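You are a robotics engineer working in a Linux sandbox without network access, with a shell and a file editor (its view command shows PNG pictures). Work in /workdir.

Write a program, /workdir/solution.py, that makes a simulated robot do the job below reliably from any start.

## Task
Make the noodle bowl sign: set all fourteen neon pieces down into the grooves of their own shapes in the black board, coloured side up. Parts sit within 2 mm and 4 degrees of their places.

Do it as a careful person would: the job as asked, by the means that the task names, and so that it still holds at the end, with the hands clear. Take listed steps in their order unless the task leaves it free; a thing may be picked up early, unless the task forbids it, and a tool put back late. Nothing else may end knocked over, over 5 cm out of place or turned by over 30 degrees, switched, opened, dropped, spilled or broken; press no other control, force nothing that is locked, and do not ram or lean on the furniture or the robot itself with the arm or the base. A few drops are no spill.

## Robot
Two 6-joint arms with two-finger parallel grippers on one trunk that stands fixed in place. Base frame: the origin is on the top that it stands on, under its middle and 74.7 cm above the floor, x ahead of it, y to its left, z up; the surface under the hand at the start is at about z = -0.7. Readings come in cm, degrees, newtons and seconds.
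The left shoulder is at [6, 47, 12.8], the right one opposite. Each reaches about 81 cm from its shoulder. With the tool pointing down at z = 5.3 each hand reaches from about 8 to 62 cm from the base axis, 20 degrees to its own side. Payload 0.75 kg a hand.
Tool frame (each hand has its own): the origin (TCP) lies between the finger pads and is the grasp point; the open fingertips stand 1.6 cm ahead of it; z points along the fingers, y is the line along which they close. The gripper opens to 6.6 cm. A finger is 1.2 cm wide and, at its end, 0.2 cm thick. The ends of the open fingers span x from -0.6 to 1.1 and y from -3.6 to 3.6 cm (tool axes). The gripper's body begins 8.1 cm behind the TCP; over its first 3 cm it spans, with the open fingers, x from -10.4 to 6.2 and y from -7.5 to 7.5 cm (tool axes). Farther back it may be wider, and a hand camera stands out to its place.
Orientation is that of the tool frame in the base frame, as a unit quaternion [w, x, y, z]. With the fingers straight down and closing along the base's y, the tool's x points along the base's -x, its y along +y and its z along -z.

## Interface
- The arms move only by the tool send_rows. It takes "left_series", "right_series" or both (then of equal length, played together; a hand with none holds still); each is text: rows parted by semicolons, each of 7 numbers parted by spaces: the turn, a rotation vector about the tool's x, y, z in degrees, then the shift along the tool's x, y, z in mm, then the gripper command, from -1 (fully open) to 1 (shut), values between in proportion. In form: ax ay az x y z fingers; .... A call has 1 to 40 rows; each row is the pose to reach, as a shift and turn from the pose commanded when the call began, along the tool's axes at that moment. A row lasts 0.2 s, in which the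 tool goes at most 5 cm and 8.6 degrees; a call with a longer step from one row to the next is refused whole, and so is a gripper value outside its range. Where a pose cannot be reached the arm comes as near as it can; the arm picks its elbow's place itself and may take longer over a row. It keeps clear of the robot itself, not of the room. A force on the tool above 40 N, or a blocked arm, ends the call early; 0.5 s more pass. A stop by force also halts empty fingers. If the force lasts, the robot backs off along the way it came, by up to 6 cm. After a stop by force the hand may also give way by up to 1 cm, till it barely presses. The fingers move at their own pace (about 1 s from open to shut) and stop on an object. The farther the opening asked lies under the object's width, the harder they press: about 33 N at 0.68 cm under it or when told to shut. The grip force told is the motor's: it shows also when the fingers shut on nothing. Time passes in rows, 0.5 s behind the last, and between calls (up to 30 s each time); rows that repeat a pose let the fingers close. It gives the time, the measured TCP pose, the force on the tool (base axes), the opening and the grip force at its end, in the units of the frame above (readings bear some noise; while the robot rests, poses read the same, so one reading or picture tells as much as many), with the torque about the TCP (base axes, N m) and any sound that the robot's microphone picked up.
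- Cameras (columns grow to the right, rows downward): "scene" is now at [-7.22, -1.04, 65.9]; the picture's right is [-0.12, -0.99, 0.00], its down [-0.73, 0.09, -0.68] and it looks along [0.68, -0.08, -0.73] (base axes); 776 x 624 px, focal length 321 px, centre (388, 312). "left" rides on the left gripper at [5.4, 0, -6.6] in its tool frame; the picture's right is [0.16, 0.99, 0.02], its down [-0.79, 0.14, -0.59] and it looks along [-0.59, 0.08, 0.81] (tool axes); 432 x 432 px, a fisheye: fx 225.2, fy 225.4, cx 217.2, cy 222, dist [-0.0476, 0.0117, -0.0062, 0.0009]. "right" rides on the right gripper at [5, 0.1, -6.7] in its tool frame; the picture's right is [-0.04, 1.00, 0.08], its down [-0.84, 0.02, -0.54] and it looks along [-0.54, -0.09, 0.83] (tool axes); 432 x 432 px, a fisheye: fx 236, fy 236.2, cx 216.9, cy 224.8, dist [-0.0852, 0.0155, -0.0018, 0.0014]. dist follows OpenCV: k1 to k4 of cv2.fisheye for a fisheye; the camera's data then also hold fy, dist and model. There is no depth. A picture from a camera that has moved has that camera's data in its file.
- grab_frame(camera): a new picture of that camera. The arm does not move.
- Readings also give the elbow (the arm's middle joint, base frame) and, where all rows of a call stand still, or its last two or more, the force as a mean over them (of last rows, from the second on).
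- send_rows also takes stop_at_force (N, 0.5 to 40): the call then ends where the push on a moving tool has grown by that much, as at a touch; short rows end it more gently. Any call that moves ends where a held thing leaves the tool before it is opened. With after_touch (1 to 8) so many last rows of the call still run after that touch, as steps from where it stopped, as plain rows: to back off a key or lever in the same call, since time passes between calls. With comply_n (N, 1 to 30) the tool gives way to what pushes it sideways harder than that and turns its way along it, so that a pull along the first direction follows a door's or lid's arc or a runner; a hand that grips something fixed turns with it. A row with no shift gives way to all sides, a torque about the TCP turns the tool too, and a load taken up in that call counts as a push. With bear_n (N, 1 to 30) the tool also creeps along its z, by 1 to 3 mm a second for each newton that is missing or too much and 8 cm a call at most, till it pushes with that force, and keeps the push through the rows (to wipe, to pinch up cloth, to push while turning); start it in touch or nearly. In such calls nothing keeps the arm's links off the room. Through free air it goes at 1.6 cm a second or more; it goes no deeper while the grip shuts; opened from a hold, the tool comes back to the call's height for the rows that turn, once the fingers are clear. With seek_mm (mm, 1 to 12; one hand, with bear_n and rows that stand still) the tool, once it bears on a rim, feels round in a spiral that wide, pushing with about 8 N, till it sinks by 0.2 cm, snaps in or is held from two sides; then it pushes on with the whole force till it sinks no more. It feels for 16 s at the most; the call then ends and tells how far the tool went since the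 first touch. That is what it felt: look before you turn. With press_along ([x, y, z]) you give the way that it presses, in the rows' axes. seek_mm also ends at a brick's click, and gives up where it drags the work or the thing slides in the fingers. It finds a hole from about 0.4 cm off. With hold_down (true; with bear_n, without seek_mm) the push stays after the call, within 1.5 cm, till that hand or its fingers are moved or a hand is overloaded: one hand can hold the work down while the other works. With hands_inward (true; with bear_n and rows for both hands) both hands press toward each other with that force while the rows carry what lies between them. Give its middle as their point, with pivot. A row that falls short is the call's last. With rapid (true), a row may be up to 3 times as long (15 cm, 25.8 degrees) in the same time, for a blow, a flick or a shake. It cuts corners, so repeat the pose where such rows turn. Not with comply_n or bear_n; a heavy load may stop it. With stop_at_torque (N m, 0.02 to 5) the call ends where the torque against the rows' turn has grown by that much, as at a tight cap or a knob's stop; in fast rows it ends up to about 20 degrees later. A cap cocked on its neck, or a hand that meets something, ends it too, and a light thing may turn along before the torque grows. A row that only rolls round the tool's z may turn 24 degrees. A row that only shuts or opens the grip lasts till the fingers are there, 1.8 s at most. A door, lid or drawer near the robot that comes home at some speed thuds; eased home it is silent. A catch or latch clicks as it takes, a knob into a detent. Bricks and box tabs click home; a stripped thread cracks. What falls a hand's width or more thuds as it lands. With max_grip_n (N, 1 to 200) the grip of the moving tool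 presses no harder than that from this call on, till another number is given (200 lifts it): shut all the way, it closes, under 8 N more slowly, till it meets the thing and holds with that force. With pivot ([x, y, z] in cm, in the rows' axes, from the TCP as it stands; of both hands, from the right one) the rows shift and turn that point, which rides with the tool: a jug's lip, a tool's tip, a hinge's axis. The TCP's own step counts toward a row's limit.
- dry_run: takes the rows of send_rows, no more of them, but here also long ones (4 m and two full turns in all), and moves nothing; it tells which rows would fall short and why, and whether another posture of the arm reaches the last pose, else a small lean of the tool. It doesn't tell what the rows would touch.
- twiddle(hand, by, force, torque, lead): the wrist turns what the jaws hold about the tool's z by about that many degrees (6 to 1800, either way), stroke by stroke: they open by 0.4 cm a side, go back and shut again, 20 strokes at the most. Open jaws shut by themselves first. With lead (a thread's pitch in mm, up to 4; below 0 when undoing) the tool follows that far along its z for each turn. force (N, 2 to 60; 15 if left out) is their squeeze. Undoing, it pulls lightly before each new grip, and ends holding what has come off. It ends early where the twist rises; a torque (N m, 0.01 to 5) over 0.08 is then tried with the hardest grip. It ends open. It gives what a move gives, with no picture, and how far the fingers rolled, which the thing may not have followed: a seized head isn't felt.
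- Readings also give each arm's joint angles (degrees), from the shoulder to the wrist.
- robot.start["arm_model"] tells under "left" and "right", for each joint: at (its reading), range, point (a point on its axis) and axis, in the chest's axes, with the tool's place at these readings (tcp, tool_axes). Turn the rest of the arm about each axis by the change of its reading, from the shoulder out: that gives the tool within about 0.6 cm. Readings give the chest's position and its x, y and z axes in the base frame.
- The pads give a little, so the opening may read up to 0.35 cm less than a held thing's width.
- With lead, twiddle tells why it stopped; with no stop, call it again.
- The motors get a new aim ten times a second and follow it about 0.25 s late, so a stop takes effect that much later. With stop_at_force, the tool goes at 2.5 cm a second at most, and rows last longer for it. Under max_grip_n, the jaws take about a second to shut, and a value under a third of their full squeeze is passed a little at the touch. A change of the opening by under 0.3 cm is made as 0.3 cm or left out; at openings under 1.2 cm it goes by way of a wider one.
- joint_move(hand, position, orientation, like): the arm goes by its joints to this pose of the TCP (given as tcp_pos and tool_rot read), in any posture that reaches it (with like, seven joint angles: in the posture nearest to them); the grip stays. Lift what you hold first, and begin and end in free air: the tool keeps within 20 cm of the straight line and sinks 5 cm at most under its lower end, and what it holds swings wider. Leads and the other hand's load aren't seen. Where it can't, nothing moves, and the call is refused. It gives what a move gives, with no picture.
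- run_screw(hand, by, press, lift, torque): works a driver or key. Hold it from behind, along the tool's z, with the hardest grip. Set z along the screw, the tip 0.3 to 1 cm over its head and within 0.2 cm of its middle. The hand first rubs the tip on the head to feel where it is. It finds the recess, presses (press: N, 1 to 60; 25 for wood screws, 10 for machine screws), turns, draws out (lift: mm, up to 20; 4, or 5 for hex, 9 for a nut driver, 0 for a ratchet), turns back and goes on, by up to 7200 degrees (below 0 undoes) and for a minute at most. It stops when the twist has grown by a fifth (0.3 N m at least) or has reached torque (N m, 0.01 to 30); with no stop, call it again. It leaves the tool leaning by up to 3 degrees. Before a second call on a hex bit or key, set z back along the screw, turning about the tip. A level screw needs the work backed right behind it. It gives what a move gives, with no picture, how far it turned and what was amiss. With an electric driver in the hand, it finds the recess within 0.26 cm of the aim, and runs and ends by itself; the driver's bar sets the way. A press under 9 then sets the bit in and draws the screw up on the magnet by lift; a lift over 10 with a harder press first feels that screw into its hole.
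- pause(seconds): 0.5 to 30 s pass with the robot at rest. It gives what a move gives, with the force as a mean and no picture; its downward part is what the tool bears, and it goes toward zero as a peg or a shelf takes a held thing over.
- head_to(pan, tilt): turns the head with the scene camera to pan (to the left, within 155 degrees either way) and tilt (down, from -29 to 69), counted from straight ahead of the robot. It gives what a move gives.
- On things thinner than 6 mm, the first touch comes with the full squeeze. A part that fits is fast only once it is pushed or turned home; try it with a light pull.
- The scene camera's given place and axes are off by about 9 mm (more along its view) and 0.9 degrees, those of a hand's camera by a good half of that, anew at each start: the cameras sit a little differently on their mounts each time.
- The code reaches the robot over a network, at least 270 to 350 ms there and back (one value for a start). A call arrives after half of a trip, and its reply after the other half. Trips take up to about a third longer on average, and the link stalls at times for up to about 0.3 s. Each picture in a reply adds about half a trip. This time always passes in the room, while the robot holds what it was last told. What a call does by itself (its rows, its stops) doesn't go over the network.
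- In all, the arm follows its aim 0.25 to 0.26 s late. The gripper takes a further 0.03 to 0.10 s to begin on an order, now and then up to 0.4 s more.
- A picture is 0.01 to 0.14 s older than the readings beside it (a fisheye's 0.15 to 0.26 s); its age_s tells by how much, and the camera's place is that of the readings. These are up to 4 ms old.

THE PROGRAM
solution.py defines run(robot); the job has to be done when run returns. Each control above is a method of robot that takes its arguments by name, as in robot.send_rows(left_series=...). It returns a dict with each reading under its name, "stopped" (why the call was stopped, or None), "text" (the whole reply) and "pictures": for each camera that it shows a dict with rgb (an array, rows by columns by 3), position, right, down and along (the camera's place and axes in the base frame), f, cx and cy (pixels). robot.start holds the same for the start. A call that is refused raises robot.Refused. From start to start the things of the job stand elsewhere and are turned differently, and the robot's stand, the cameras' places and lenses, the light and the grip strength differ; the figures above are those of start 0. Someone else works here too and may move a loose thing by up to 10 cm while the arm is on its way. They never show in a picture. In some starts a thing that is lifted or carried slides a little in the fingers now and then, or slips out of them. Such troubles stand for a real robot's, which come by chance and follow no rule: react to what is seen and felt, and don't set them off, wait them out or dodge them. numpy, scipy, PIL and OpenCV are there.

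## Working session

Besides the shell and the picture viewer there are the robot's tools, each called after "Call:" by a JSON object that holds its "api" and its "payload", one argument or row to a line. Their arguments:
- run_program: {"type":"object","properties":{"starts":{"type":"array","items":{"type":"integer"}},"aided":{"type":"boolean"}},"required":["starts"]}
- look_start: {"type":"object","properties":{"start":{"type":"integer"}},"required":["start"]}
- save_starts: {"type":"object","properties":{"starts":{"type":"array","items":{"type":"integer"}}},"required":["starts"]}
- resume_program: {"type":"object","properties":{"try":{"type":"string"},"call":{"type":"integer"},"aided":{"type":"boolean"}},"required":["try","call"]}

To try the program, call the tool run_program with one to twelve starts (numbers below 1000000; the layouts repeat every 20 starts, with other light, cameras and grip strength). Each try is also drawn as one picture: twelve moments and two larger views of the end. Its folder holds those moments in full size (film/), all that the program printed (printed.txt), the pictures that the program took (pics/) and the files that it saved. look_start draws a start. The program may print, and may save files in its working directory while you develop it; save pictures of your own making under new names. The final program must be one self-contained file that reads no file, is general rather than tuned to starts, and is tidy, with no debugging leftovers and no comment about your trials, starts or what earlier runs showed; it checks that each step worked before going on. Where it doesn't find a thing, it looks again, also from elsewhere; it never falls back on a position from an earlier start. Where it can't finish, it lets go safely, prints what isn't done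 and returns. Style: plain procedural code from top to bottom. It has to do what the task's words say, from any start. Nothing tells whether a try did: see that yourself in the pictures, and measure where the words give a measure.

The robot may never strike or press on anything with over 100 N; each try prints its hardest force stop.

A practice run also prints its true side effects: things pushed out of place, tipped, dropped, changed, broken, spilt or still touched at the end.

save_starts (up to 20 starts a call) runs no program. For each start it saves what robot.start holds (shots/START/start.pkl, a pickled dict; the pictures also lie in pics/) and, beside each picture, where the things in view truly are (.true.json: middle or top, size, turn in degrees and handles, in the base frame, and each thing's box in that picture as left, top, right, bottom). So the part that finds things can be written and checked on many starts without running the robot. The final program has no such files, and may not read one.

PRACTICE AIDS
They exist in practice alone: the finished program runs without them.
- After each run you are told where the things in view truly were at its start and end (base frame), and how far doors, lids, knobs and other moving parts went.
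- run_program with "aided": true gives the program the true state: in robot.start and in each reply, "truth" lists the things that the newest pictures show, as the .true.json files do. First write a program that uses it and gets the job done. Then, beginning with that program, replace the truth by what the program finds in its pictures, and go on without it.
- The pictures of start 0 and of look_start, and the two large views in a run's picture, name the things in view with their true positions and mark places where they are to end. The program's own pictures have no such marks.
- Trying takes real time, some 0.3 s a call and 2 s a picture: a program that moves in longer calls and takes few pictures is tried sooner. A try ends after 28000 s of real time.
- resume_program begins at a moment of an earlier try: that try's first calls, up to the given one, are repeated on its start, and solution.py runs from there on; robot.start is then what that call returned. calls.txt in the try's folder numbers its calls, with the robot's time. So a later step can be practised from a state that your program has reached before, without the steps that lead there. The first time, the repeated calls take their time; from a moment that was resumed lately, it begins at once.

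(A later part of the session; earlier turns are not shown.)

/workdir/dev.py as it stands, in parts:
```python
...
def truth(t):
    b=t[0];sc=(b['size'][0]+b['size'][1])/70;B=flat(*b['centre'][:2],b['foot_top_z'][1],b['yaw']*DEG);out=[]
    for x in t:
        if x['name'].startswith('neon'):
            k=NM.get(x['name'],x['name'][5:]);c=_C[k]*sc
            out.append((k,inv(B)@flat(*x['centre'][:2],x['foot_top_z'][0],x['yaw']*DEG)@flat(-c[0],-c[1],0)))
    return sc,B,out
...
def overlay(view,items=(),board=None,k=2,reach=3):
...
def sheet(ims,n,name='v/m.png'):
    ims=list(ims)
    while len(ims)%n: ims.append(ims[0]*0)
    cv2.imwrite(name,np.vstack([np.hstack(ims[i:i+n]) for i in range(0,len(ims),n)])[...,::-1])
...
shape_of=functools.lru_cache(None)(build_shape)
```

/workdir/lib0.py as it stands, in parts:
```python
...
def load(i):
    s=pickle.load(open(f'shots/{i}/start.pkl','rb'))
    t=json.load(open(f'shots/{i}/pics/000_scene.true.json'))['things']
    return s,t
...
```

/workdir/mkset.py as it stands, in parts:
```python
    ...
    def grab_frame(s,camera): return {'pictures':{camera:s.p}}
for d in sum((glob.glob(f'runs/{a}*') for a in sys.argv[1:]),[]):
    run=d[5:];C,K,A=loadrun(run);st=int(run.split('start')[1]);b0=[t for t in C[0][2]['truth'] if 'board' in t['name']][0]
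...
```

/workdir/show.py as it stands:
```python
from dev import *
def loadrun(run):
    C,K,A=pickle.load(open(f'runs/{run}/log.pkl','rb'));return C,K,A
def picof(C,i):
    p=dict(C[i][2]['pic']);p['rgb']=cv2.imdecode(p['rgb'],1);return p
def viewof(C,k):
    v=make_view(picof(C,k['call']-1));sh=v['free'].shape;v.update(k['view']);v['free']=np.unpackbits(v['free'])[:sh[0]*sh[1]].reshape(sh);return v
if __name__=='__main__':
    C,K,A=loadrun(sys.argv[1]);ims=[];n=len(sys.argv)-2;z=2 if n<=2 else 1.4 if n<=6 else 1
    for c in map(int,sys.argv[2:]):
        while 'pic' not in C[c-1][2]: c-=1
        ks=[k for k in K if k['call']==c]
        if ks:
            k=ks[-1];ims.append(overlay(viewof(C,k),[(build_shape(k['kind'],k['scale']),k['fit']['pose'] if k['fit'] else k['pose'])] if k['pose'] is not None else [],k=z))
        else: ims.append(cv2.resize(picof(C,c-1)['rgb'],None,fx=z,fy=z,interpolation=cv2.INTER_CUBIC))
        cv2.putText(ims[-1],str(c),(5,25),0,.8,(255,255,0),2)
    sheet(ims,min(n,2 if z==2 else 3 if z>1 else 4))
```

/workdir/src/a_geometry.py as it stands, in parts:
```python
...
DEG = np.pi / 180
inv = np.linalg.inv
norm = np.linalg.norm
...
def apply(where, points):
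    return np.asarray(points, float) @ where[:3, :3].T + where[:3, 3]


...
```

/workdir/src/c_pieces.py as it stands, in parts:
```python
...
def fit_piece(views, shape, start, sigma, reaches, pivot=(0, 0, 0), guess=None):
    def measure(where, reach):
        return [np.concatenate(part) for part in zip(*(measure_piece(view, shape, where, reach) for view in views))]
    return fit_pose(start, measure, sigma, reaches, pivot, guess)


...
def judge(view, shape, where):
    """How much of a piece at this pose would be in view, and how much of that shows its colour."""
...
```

View /workdir/v/m.png

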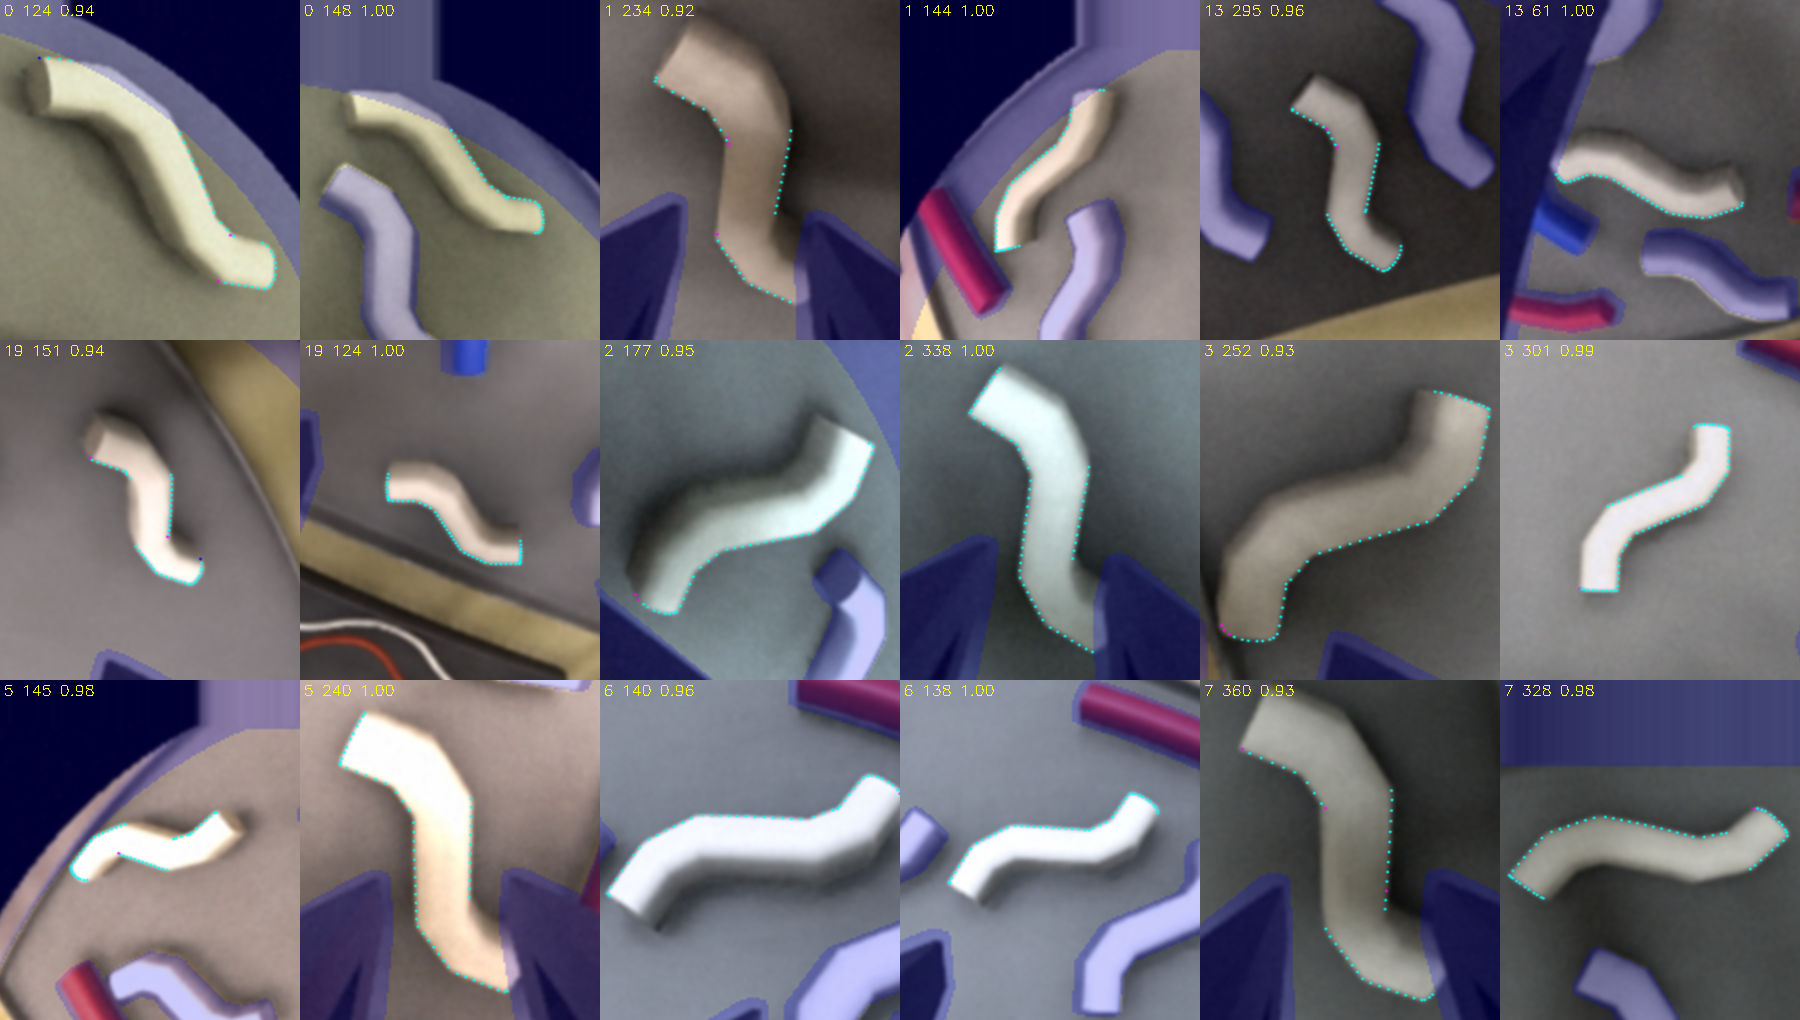

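```bash
cd /workdir && cat > an_slide.py <<'EOF'
from show import *
for d in sorted(glob.glob('runs/00[78]*')):
    run=d[5:];C,K,A=loadrun(run)
    prev=None
    for k in K:
        if k['tag']!='held': prev=None;continue
        r=C[k['call']-1][2];b0=[t for t in C[0][2]['truth'] if 'board' in t['name']][0]
        tt=[t for t in r['truth'] if t['name'].startswith('neon')]
        P=[(norm(T[:3,3]-k['pose'][:3,3]),T,t) for (kk,T),t in zip(truth([b0]+tt)[2],tt) if kk==k['kind']]
        if not P: continue
        _,T,t=min(P,key=lambda p:p[0]);e=(inv(k['pose'])@T)[:3,3]*10
        m=k['fit']['moved']*[10,10,10,57,57,57]
        if abs(m[[0,2]]).max()>2 or abs(m[3:]).max()>4 or k['fit']['share']<.5 or norm(e[:2])>5: print(run[4:],k['call'],k['kind'],'moved',m.round(1),'share %.2f'%k['fit']['share'],'err',e.round(1),'tilt',t['tilt'])
EOF
python3 an_slide.py | cut -c1-170
python3 - <<'EOF'
import sys; sys.path.insert(0,'/workdir')
from show import *
C,K,A=loadrun('008_start7')
for i in range(510,520):
    n,kw,r=C[i];print(i+1,n,r.get('right_tcp_pos'),r.get('right_gripper_width'),(kw.get('right_series') or '').split(';')[-1],kw.get('position'),bool(r.get('stopped')))
print(max(x['tilt'] for i in range(40) for x in load(i)[1] if x['name'].startswith('neon')))
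print([t for t in C[0][2]['truth'] if 'tray' in t['name']][:2])
EOF
```

```text
start0 206 steam wave moved [ 0.8 -0.5  0.1 -0.3 -0.9  0.3] share 0.45 err [ 1.3  3.1 -2. ] tilt 0
start1 225 steam wave moved [ 0.  -0.  -0.   0.   0.2 -0.6] share 0.43 err [-0.2 -0.5 -1.9] tilt 0
start13 262 steam wave moved [ 0.9 -0.1 -0.3  0.7 -0.1 -0.5] share 0.32 err [-2.3  1.6 -2.8] tilt 0
start13 266 steam wave moved [-0.2  0.1 -0.3  1.  -0.  -0.7] share 0.39 err [ 0.1  0.8 -2.2] tilt 0
start13 272 steam wave moved [ 0.6 -1.9  0.3 -0.2 -0.2 -1.4] share 0.19 err [-1.2  2.2 -1.9] tilt 0
start13 278 steam wave moved [-0.1 -0.3  0.1 -0.3 -0.  -0.4] share 0.17 err [-1.2  2.7 -1.8] tilt 0
start13 284 steam wave moved [ 0.  -0.1  0.  -0.4 -0.1 -0.4] share 0.17 err [-1.6  3.2 -2.5] tilt 0
start13 290 steam wave moved [ 0.1 -0.3  0.1 -0.4 -0.2 -0.6] share 0.19 err [-1.5  3.6 -1.8] tilt 0
start13 394 letter H moved [-0.6 -0.1 -2.6  0.7 -0.3 -0.2] share 0.94 err [-0.2  0.2 -2. ] tilt 1
start19 158 steam wave moved [-1.8 -0.1  0.4  1.1  0.4  1.3] share 0.26 err [-1.3 -2.  -0.9] tilt 0
start19 160 steam wave moved [-0.4 -0.3 -0.  -0.4  0.1  0. ] share 0.28 err [ 2.1 -0.4 -0.6] tilt 2
start19 162 steam wave moved [-0.1 -0.  -0.  -0.2  0.1 -0.1] share 0.28 err [ 1.7  0.1 -0.5] tilt 2
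start19 167 steam wave moved [-0.1  0.3  0.1  0.6  0.1  0.1] share 0.28 err [ 2.4 -0.7  0.5] tilt 0
start19 223 steam wave moved [-1.8 -0.3  0.5  0.7  0.3  0.9] share 0.21 err [ 0.4  1.4 -1.3] tilt 1
start19 225 steam wave moved [-0.1 -0.3 -0.1 -0.2 -0.2  0.3] share 0.19 err [ 1.5 -0.2 -0.1] tilt 1
start19 227 steam wave moved [-0.2 -0.3 -0.1 -0.  -0.1  0.4] share 0.19 err [ 1.9 -0.4  0.8] tilt 1
start19 232 steam wave moved [-0.1  0.1  0.1  0.7  0.1  0.3] share 0.22 err [ 2.3 -1.   0.4] tilt 0
start19 283 long bar moved [ 0.  -5.9  0.4  0.6  0.2 -2.2] share 1.00 err [-4.8  2.1 -2.6] tilt 0
start3 260 steam wave moved [-0.6 -0.3 -0.4 -1.2  0.5 -0.7] share 0.47 err [-0.4 -0.7 -0.8] tilt 0
start3 262 steam wave moved [-0.8 -0.6 -0.   1.4  1.4  0.1] share 0.42 err [ 1.1  0.3 -3.4] tilt 3
start3 264 steam wave moved [-0.4 -0.  -0.   0.3  0.1 -0.3] share 0.33 err [ 0.6  0.7 -2.1] tilt 2
start3 269 steam wave moved [-0.  -0.1 -0.  -0.1 -0.  -0.3] share 0.40 err [ 1.1  1.1 -1.8] tilt 1
start3 284 steam wave moved [ 3.1 -1.9 -0.1 -0.6 -0.2 -0. ] share 0.71 err [ 3.  -1.7 -2.7] tilt 1
start3 294 steam wave moved [-0.3 -0.2  0.   0.9  6.6  0.4] share 0.55 err [ 0.7 -1.1 -1. ] tilt 0
start3 360 long bar moved [ 0.3 -0.6  0.   0.1 -0.3 -0.1] share 1.00 err [-5.6  0.8 -1.4] tilt 6
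start3 454 letter O moved [ 0.2  0.3 -0.   0.2 -0.1 -1.3] share 0.03 err [  1.9 -17.  -37.4] tilt 0
start6 240 long bar moved [-0.2 -1.3  1.4  0.5 -0.1 -0.1] share 0.98 err [ 8.6 -1.6 -0.8] tilt 5
start6 242 long bar moved [ 0.1  0.   0.6  0.1  0.  -0. ] share 1.00 err [ 6.4  0.7 -2. ] tilt 1
start6 244 long bar moved [ 0.4 -0.   0.1  0.1  0.   0. ] share 1.00 err [ 5.4  0.4 -1.9] tilt 1
start6 402 letter O moved [ 0.  -0.1  0.1  0.6  0.1 -0.4] share 0.44 err [-0.5 -0.1 -0.7] tilt 0
start7 228 accent hook moved [ 0.1 -0.1 -0.  -0.2  0.1 -0.5] share 0.49 err [ 0.4  1.  -1.7] tilt 1
start7 233 accent hook moved [ 0.3  0.1 -0.  -0.   0.3  0.1] share 0.40 err [ 0.2  0.6 -1.4] tilt 0
start9 72 accent hook moved [ 3.5 -0.2 -0.4  0.7 -0.3 -0.3] share 0.91 err [-0.1 -0.1 -1.1] tilt 0
start9 177 steam wave moved [0. 0. 0. 0. 0. 0.] share 0.00 err [-1.5 -2.9  0.8] tilt 1
start9 179 steam wave moved [-1.4  1.1  0.4  0.7  0.   0.5] share 0.43 err [-0.3 -3.   1.3] tilt 1
start9 181 steam wave moved [-1.9  0.2  0.5  1.5  0.5  1.6] share 0.36 err [ 2.7 -4.1 -0.2] tilt 1
start9 187 steam wave moved [-0.3 -0.1  0.  -0.   0.1  0.2] share 0.35 err [ 3.4 -3.1  1.2] tilt 1
start9 193 steam wave moved [-0.1  0.   0.   0.  -0.  -0.1] share 0.40 err [ 3.2 -2.6  1. ] tilt 0
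start9 198 steam wave moved [-0.1 -0.1 -0.  -0.  -0.   0.1] share 0.30 err [ 3.2 -2.8  1.5] tilt 0
start9 204 steam wave moved [ 0.1  0.   0.   0.1 -0.1  0.1] share 0.30 err [ 2.6 -3.1  1.9] tilt 0
start9 237 steam wave moved [ 0.2  1.3  0.2  0.5 -1.2  0.7] share 0.37 err [ 0.7 -2.2 -9.3] tilt 22
start9 239 steam wave moved [ 0.1  1.2 -0.1 -0.1 -0.9 -1.1] share 0.36 err [ 0.9 -2.8 -9.8] tilt 21
start9 252 steam wave moved [ 0.6  2.2 -0.4  1.7  1.  -0.2] share 0.39 err [-0.3 -4.4 -8.7] tilt 0
start9 257 steam wave moved [-2.4  1.6 -0.1  0.5  0.4 -1.4] share 0.83 err [-0.4 -1.9 -2.1] tilt 0
start9 274 steam wave moved [-1.8  0.2  0.5  1.4  0.3  1.2] share 0.24 err [-0.1 -0.6 -3.1] tilt 0
start9 278 steam wave moved [ 0.1 -0.   0.  -0.2  0.  -0.2] share 0.35 err [ 0.5 -0.7 -3.1] tilt 2
start9 283 steam wave moved [-0.3  0.2  0.1  0.6  0.   0.4] share 0.32 err [ 1.6 -0.4 -1.6] tilt 1
start9 381 letter H moved [ 0.2 -1.   0.8 -0.1  0.1 -0.4] share 0.35 err [-0.2 -0.4 -2. ] tilt 0
511 send_rows [27.04, -40.32, 6.45] 1.14 -0.844 -1.160 -0.659 -13.302 6.044 -39.739 1.000 None False
512 grab_frame None None  None False
513 send_rows [27.69, -35.5, 6.42] 0.0 -17.254 3.246 -75.000 -38.230 471.991 46.186 1.000 None True
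514 send_rows [28.63, -57.86, 22.16] 6.6 9.280 8.925 58.358 -27.951 -220.296 -168.664 -1.000 None False
515 joint_move [28.62, -57.86, 22.2] 6.6  [28.818982944840407, -58.16861108952454, 22.84135304204569] False
516 grab_frame None None  None False
517 send_rows [27.68, -39.14, 13.59] 6.6 -6.544 -8.866 -55.671 162.424 104.247 87.417 -1.000 None False
518 grab_frame None None  None False
519 send_rows [27.53, -38.96, 5.11] 2.6 0.116 -0.704 -0.564 23.194 0.412 83.958 0.228 None False
520 grab_frame None None  None False
0
[{'name': 'grey parts tray', 'centre': [34.4, 30.5, 0.5], 'size': [23.0, 33.5, 1.4], 'yaw': -87.0, 'tilt': 0, 'foot_top_z': [-0.2, 1.2]}]
```

```bash
cd /workdir && cat > t_held.py <<'EOF'
from show import *
cv2.setNumThreads(1)
def one(d):
    run=d[5:];C,K,A=loadrun(run);out=[]
    for k in K:
        if k['tag']!='held': continue
        v=viewof(C,k);v['maps']={};sh=shape_of(k['kind'],k['scale']);pad=apply(inv(k['held']),(0.4,0,1.1))
        f=fit_piece([v],sh,k['pose'],(0.4,0.2,0.2,3*DEG,6*DEG,3*DEG),(14,12,10,8,6,4,3,2,2),pad)
        out.append((f['share'],f['hits'],judge(v,sh,f['pose'])[1],sh['colour'],run,k['call'],overlay(v,[(sh,f['pose'])],k=1) if f['share']<.9 or f['hits']<30 else None))
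    return out
from multiprocessing import Pool
with Pool(2) as p: R=sum(p.map(one,sorted(sum((glob.glob(f'runs/{a}*') for a in sys.argv[1:]),[]))),[])
for col in sorted({r[3] for r in R}):
    a=np.array([r[:3] for r in R if r[3]==col]);print(col,len(a),*[np.percentile(a[:,i],[0,2,10,50]) for i in range(3)])
ims=[];seen=[]
for r in sorted(R,key=lambda r:min(r[0],r[1]/40)):
    if any(s[0]==r[4] and abs(s[1]-r[5])<12 for s in seen) or r[6] is None: continue
    seen.append(r[4:6]);cv2.putText(r[6],'%s %d %.2f %d'%(r[4][4:],r[5],r[0],r[1]),(3,15),0,.5,(255,255,0),1);ims.append(r[6])
sheet(ims[:12],4)
EOF
python3 t_held.py 007 008
```

```text
blue 41 [0.82 0.86 0.88 0.93] [66.  66.8 71.  87. ] [1. 1. 1. 1.]
green 45 [0.97 0.99 0.99 1.  ] [ 57.   57.   82.8 130. ] [0.99 0.99 1.   1.  ]
orange 52 [0.81 0.81 0.85 0.91] [42.  43.  45.1 49.5] [1. 1. 1. 1.]
pink 149 [0.07 0.72 0.87 0.95] [  9.    26.96  79.   101.  ] [0.34 0.93 1.   1.  ]
red 132 [0.89 0.93 0.96 0.99] [42. 42. 51. 91.] [1. 1. 1. 1.]
white 142 [0.52 0.64 0.86 0.97] [ 6.    6.82  8.   31.  ] [0.7  0.8  0.94 1.  ]
yellow 77 [0.82 0.85 0.95 0.99] [53.   57.56 63.   80.  ] [1. 1. 1. 1.]
```

View /workdir/v/m.png

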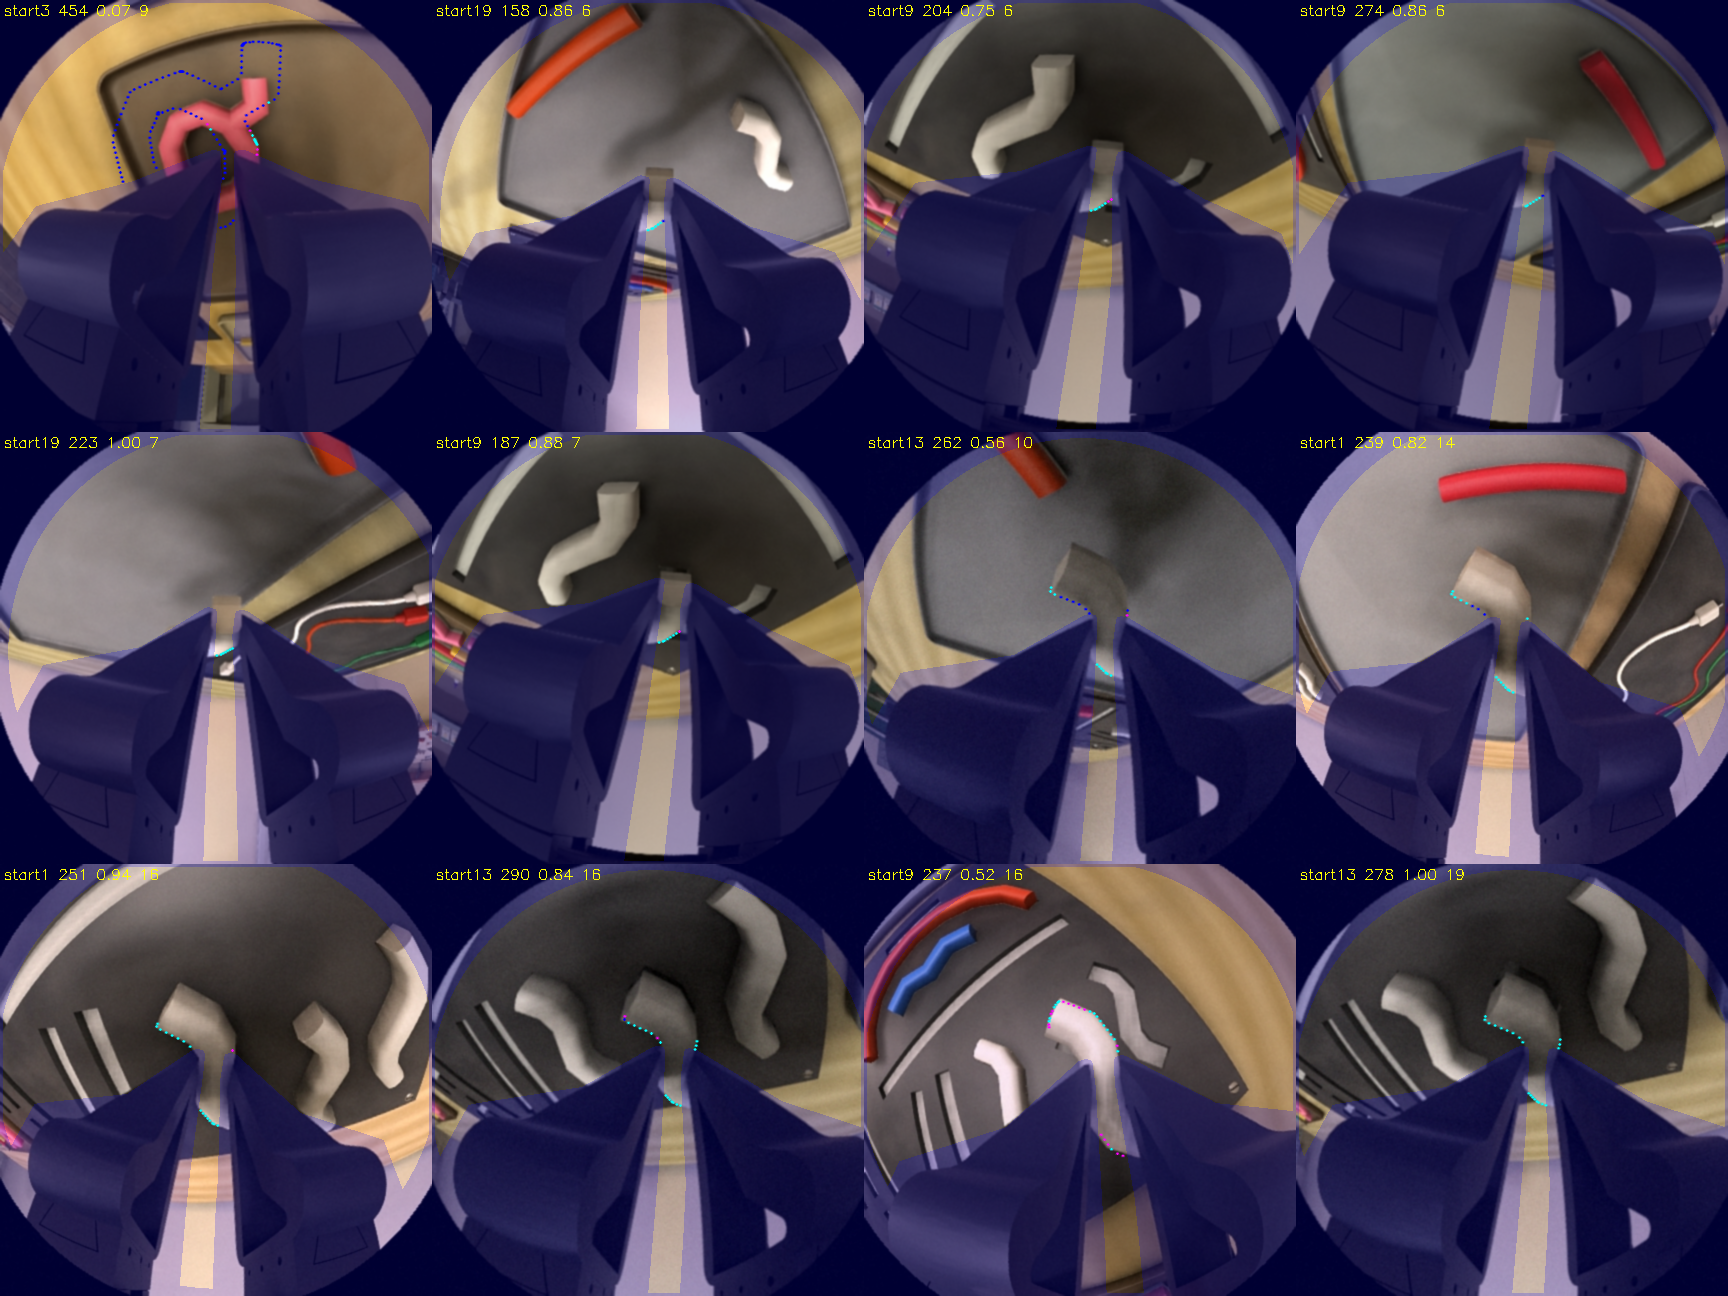

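```bash
cd /workdir && ls runs/008_start2 && head -c 600 runs/008_start2/printed.txt; python3 - <<'EOF'
import glob,re
for d in sorted(glob.glob('runs/00[78]*')):
    D={'left':[],'right':[]};cur=None
    for l in open(d+'/notes.txt'):
        if '=====' in l: h='left' if ' left ' in l else 'right';t=l.split()[-1];p=None
        if 'PRESS' in l: p=float(re.findall(r'-?\d+\.\d',l)[2])
        if 'SEEN' in l and p is not None: D[h].append('%.1f(%s)'%(p,t))
    for h in D: print(d[9:],h[0],' '.join(D[h]))
EOF
grep -h -E '^[0-9]+ (left|right) ' runs/008_start13/notes.txt runs/008_start3/notes.txt runs/008_start6/notes.txt
```

```text
calls.txt
film
film.png
log.pkl
notes.txt
pics
printed.txt
solution.py
calls 580 real 1284
start0 l -4.0(0) -4.8(0) -4.5(0) -4.3(0) -4.5(0) -3.4(0)
start0 r -4.4(35) -4.5(0) -4.7(0) -4.3(0) -3.8(0) -4.5(0) -5.3(0) -4.3(0)
start1 l 0.2(0) -5.0(0) -4.6(0) -4.5(0) -4.9(0) -6.0(-12) -3.8(0)
start1 r -3.8(0) -6.2(0) -4.3(12) -5.1(0) -4.6(0) -5.3(0) -5.1(12) -5.2(24)
start13 l -4.3(0) -5.0(0) -4.1(12) -4.3(35) -3.6(-24) -5.9(0)
start13 r -5.4(0) -6.5(0) -5.3(24) -4.3(0) -4.4(0) -4.5(0) -4.8(30) -4.8(35)
start19 l -5.5(0) -5.2(0) -4.5(0) -7.2(-24) -3.4(35) -6.5(-32) -4.3(0)
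start19 r -4.8(12) -5.9(35) -4.8(0) -4.5(35) -4.4(0) -4.8(12)
start2 l -4.9(0) -4.9(24) -5.0(24) -5.4(0) -4.5(0) -4.2(0) -4.3(0)
start2 r -5.9(0) -4.8(35) -7.0(35) -7.0(0) -4.0(35) -5.2(30) -5.6(24)
start3 l -5.7(35) -5.2(35) -4.5(-32) -5.2(0) -4.4(0) -4.6(0) -4.9(12) -5.7(24) -4.9(0)
start3 r -6.5(0) -5.7(30) -5.3(0) -4.9(0) -5.9(0)
start5 l -5.1(0) -4.4(0) -4.7(0) -4.6(0) -5.6(0)
start5 r -5.4(0)
start6 l -4.5(0) -4.9(0) -5.3(0) -5.1(35) -5.3(35) -4.8(35) -5.6(0) -5.0(12) -5.1(12)
start6 r -3.6(0) -6.1(30) -5.6(0) -5.2(-24) -5.3(0) -6.0(0) -5.8(0)
start7 l -4.5(-12) -6.2(30) -5.6(12) -5.2(0) -4.6(0) -4.3(0)
start7 r -5.9(0) -4.9(-12) -6.3(12) -6.4(0) -4.6(35) -4.9(0) -5.7(-12) -5.2(-12)
start9 l -5.3(0) -5.0(0) -5.4(0) -4.9(24) -1.1(-24) -5.3(-24) -5.2(0)
start9 r -4.2(35) -5.8(0) -5.7(35) -4.8(0) -4.1(35) -6.0(0) -6.1(0) -5.7(12)
47 left [-9.4 -4.2 -0.3  0.3 -0.2  0.5  0.5  0.1 -0.2 -1.5 -1.1  0.2  2.1  2.6  0.8 -0.3 -0.3 -0.0 -0.0]
47 right [-0.5 -3.9  4.9 -0.0 -0.1 -0.1  0.0  0.1  0.1  1.6  0.2  1.7 -0.7 -4.7 -4.1 -0.2 -0.5  0.0 -0.1]
47 left [-11.3  -5.6  -6.0   0.5   0.4   0.6   0.6  -0.3  -0.3  -1.9  -3.1   2.1  -5.3  -6.2   5.8   0.1  -0.5  -0.1  -0.1]
47 right [ 0.6 -4.4 -2.6 -0.2  0.2  0.1  0.0 -0.0 -0.1  0.6  0.1 -3.9 -1.5  0.8 -2.2  0.2  0.6 -0.1  0.1]
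47 left [ 0.9 -5.0 -3.1  0.2  0.0 -0.1 -0.1 -0.5 -0.2 -1.4 -1.1  2.4  1.0 -1.6  0.8  0.4 -0.2 -0.1  0.0]
47 right [ 5.3 -4.7 -4.2 -0.7 -0.3  1.1  0.1 -0.2 -0.5 -2.9  0.9  2.5 -6.2  4.3  6.1 -0.5 -0.1  0.1 -0.1]
```

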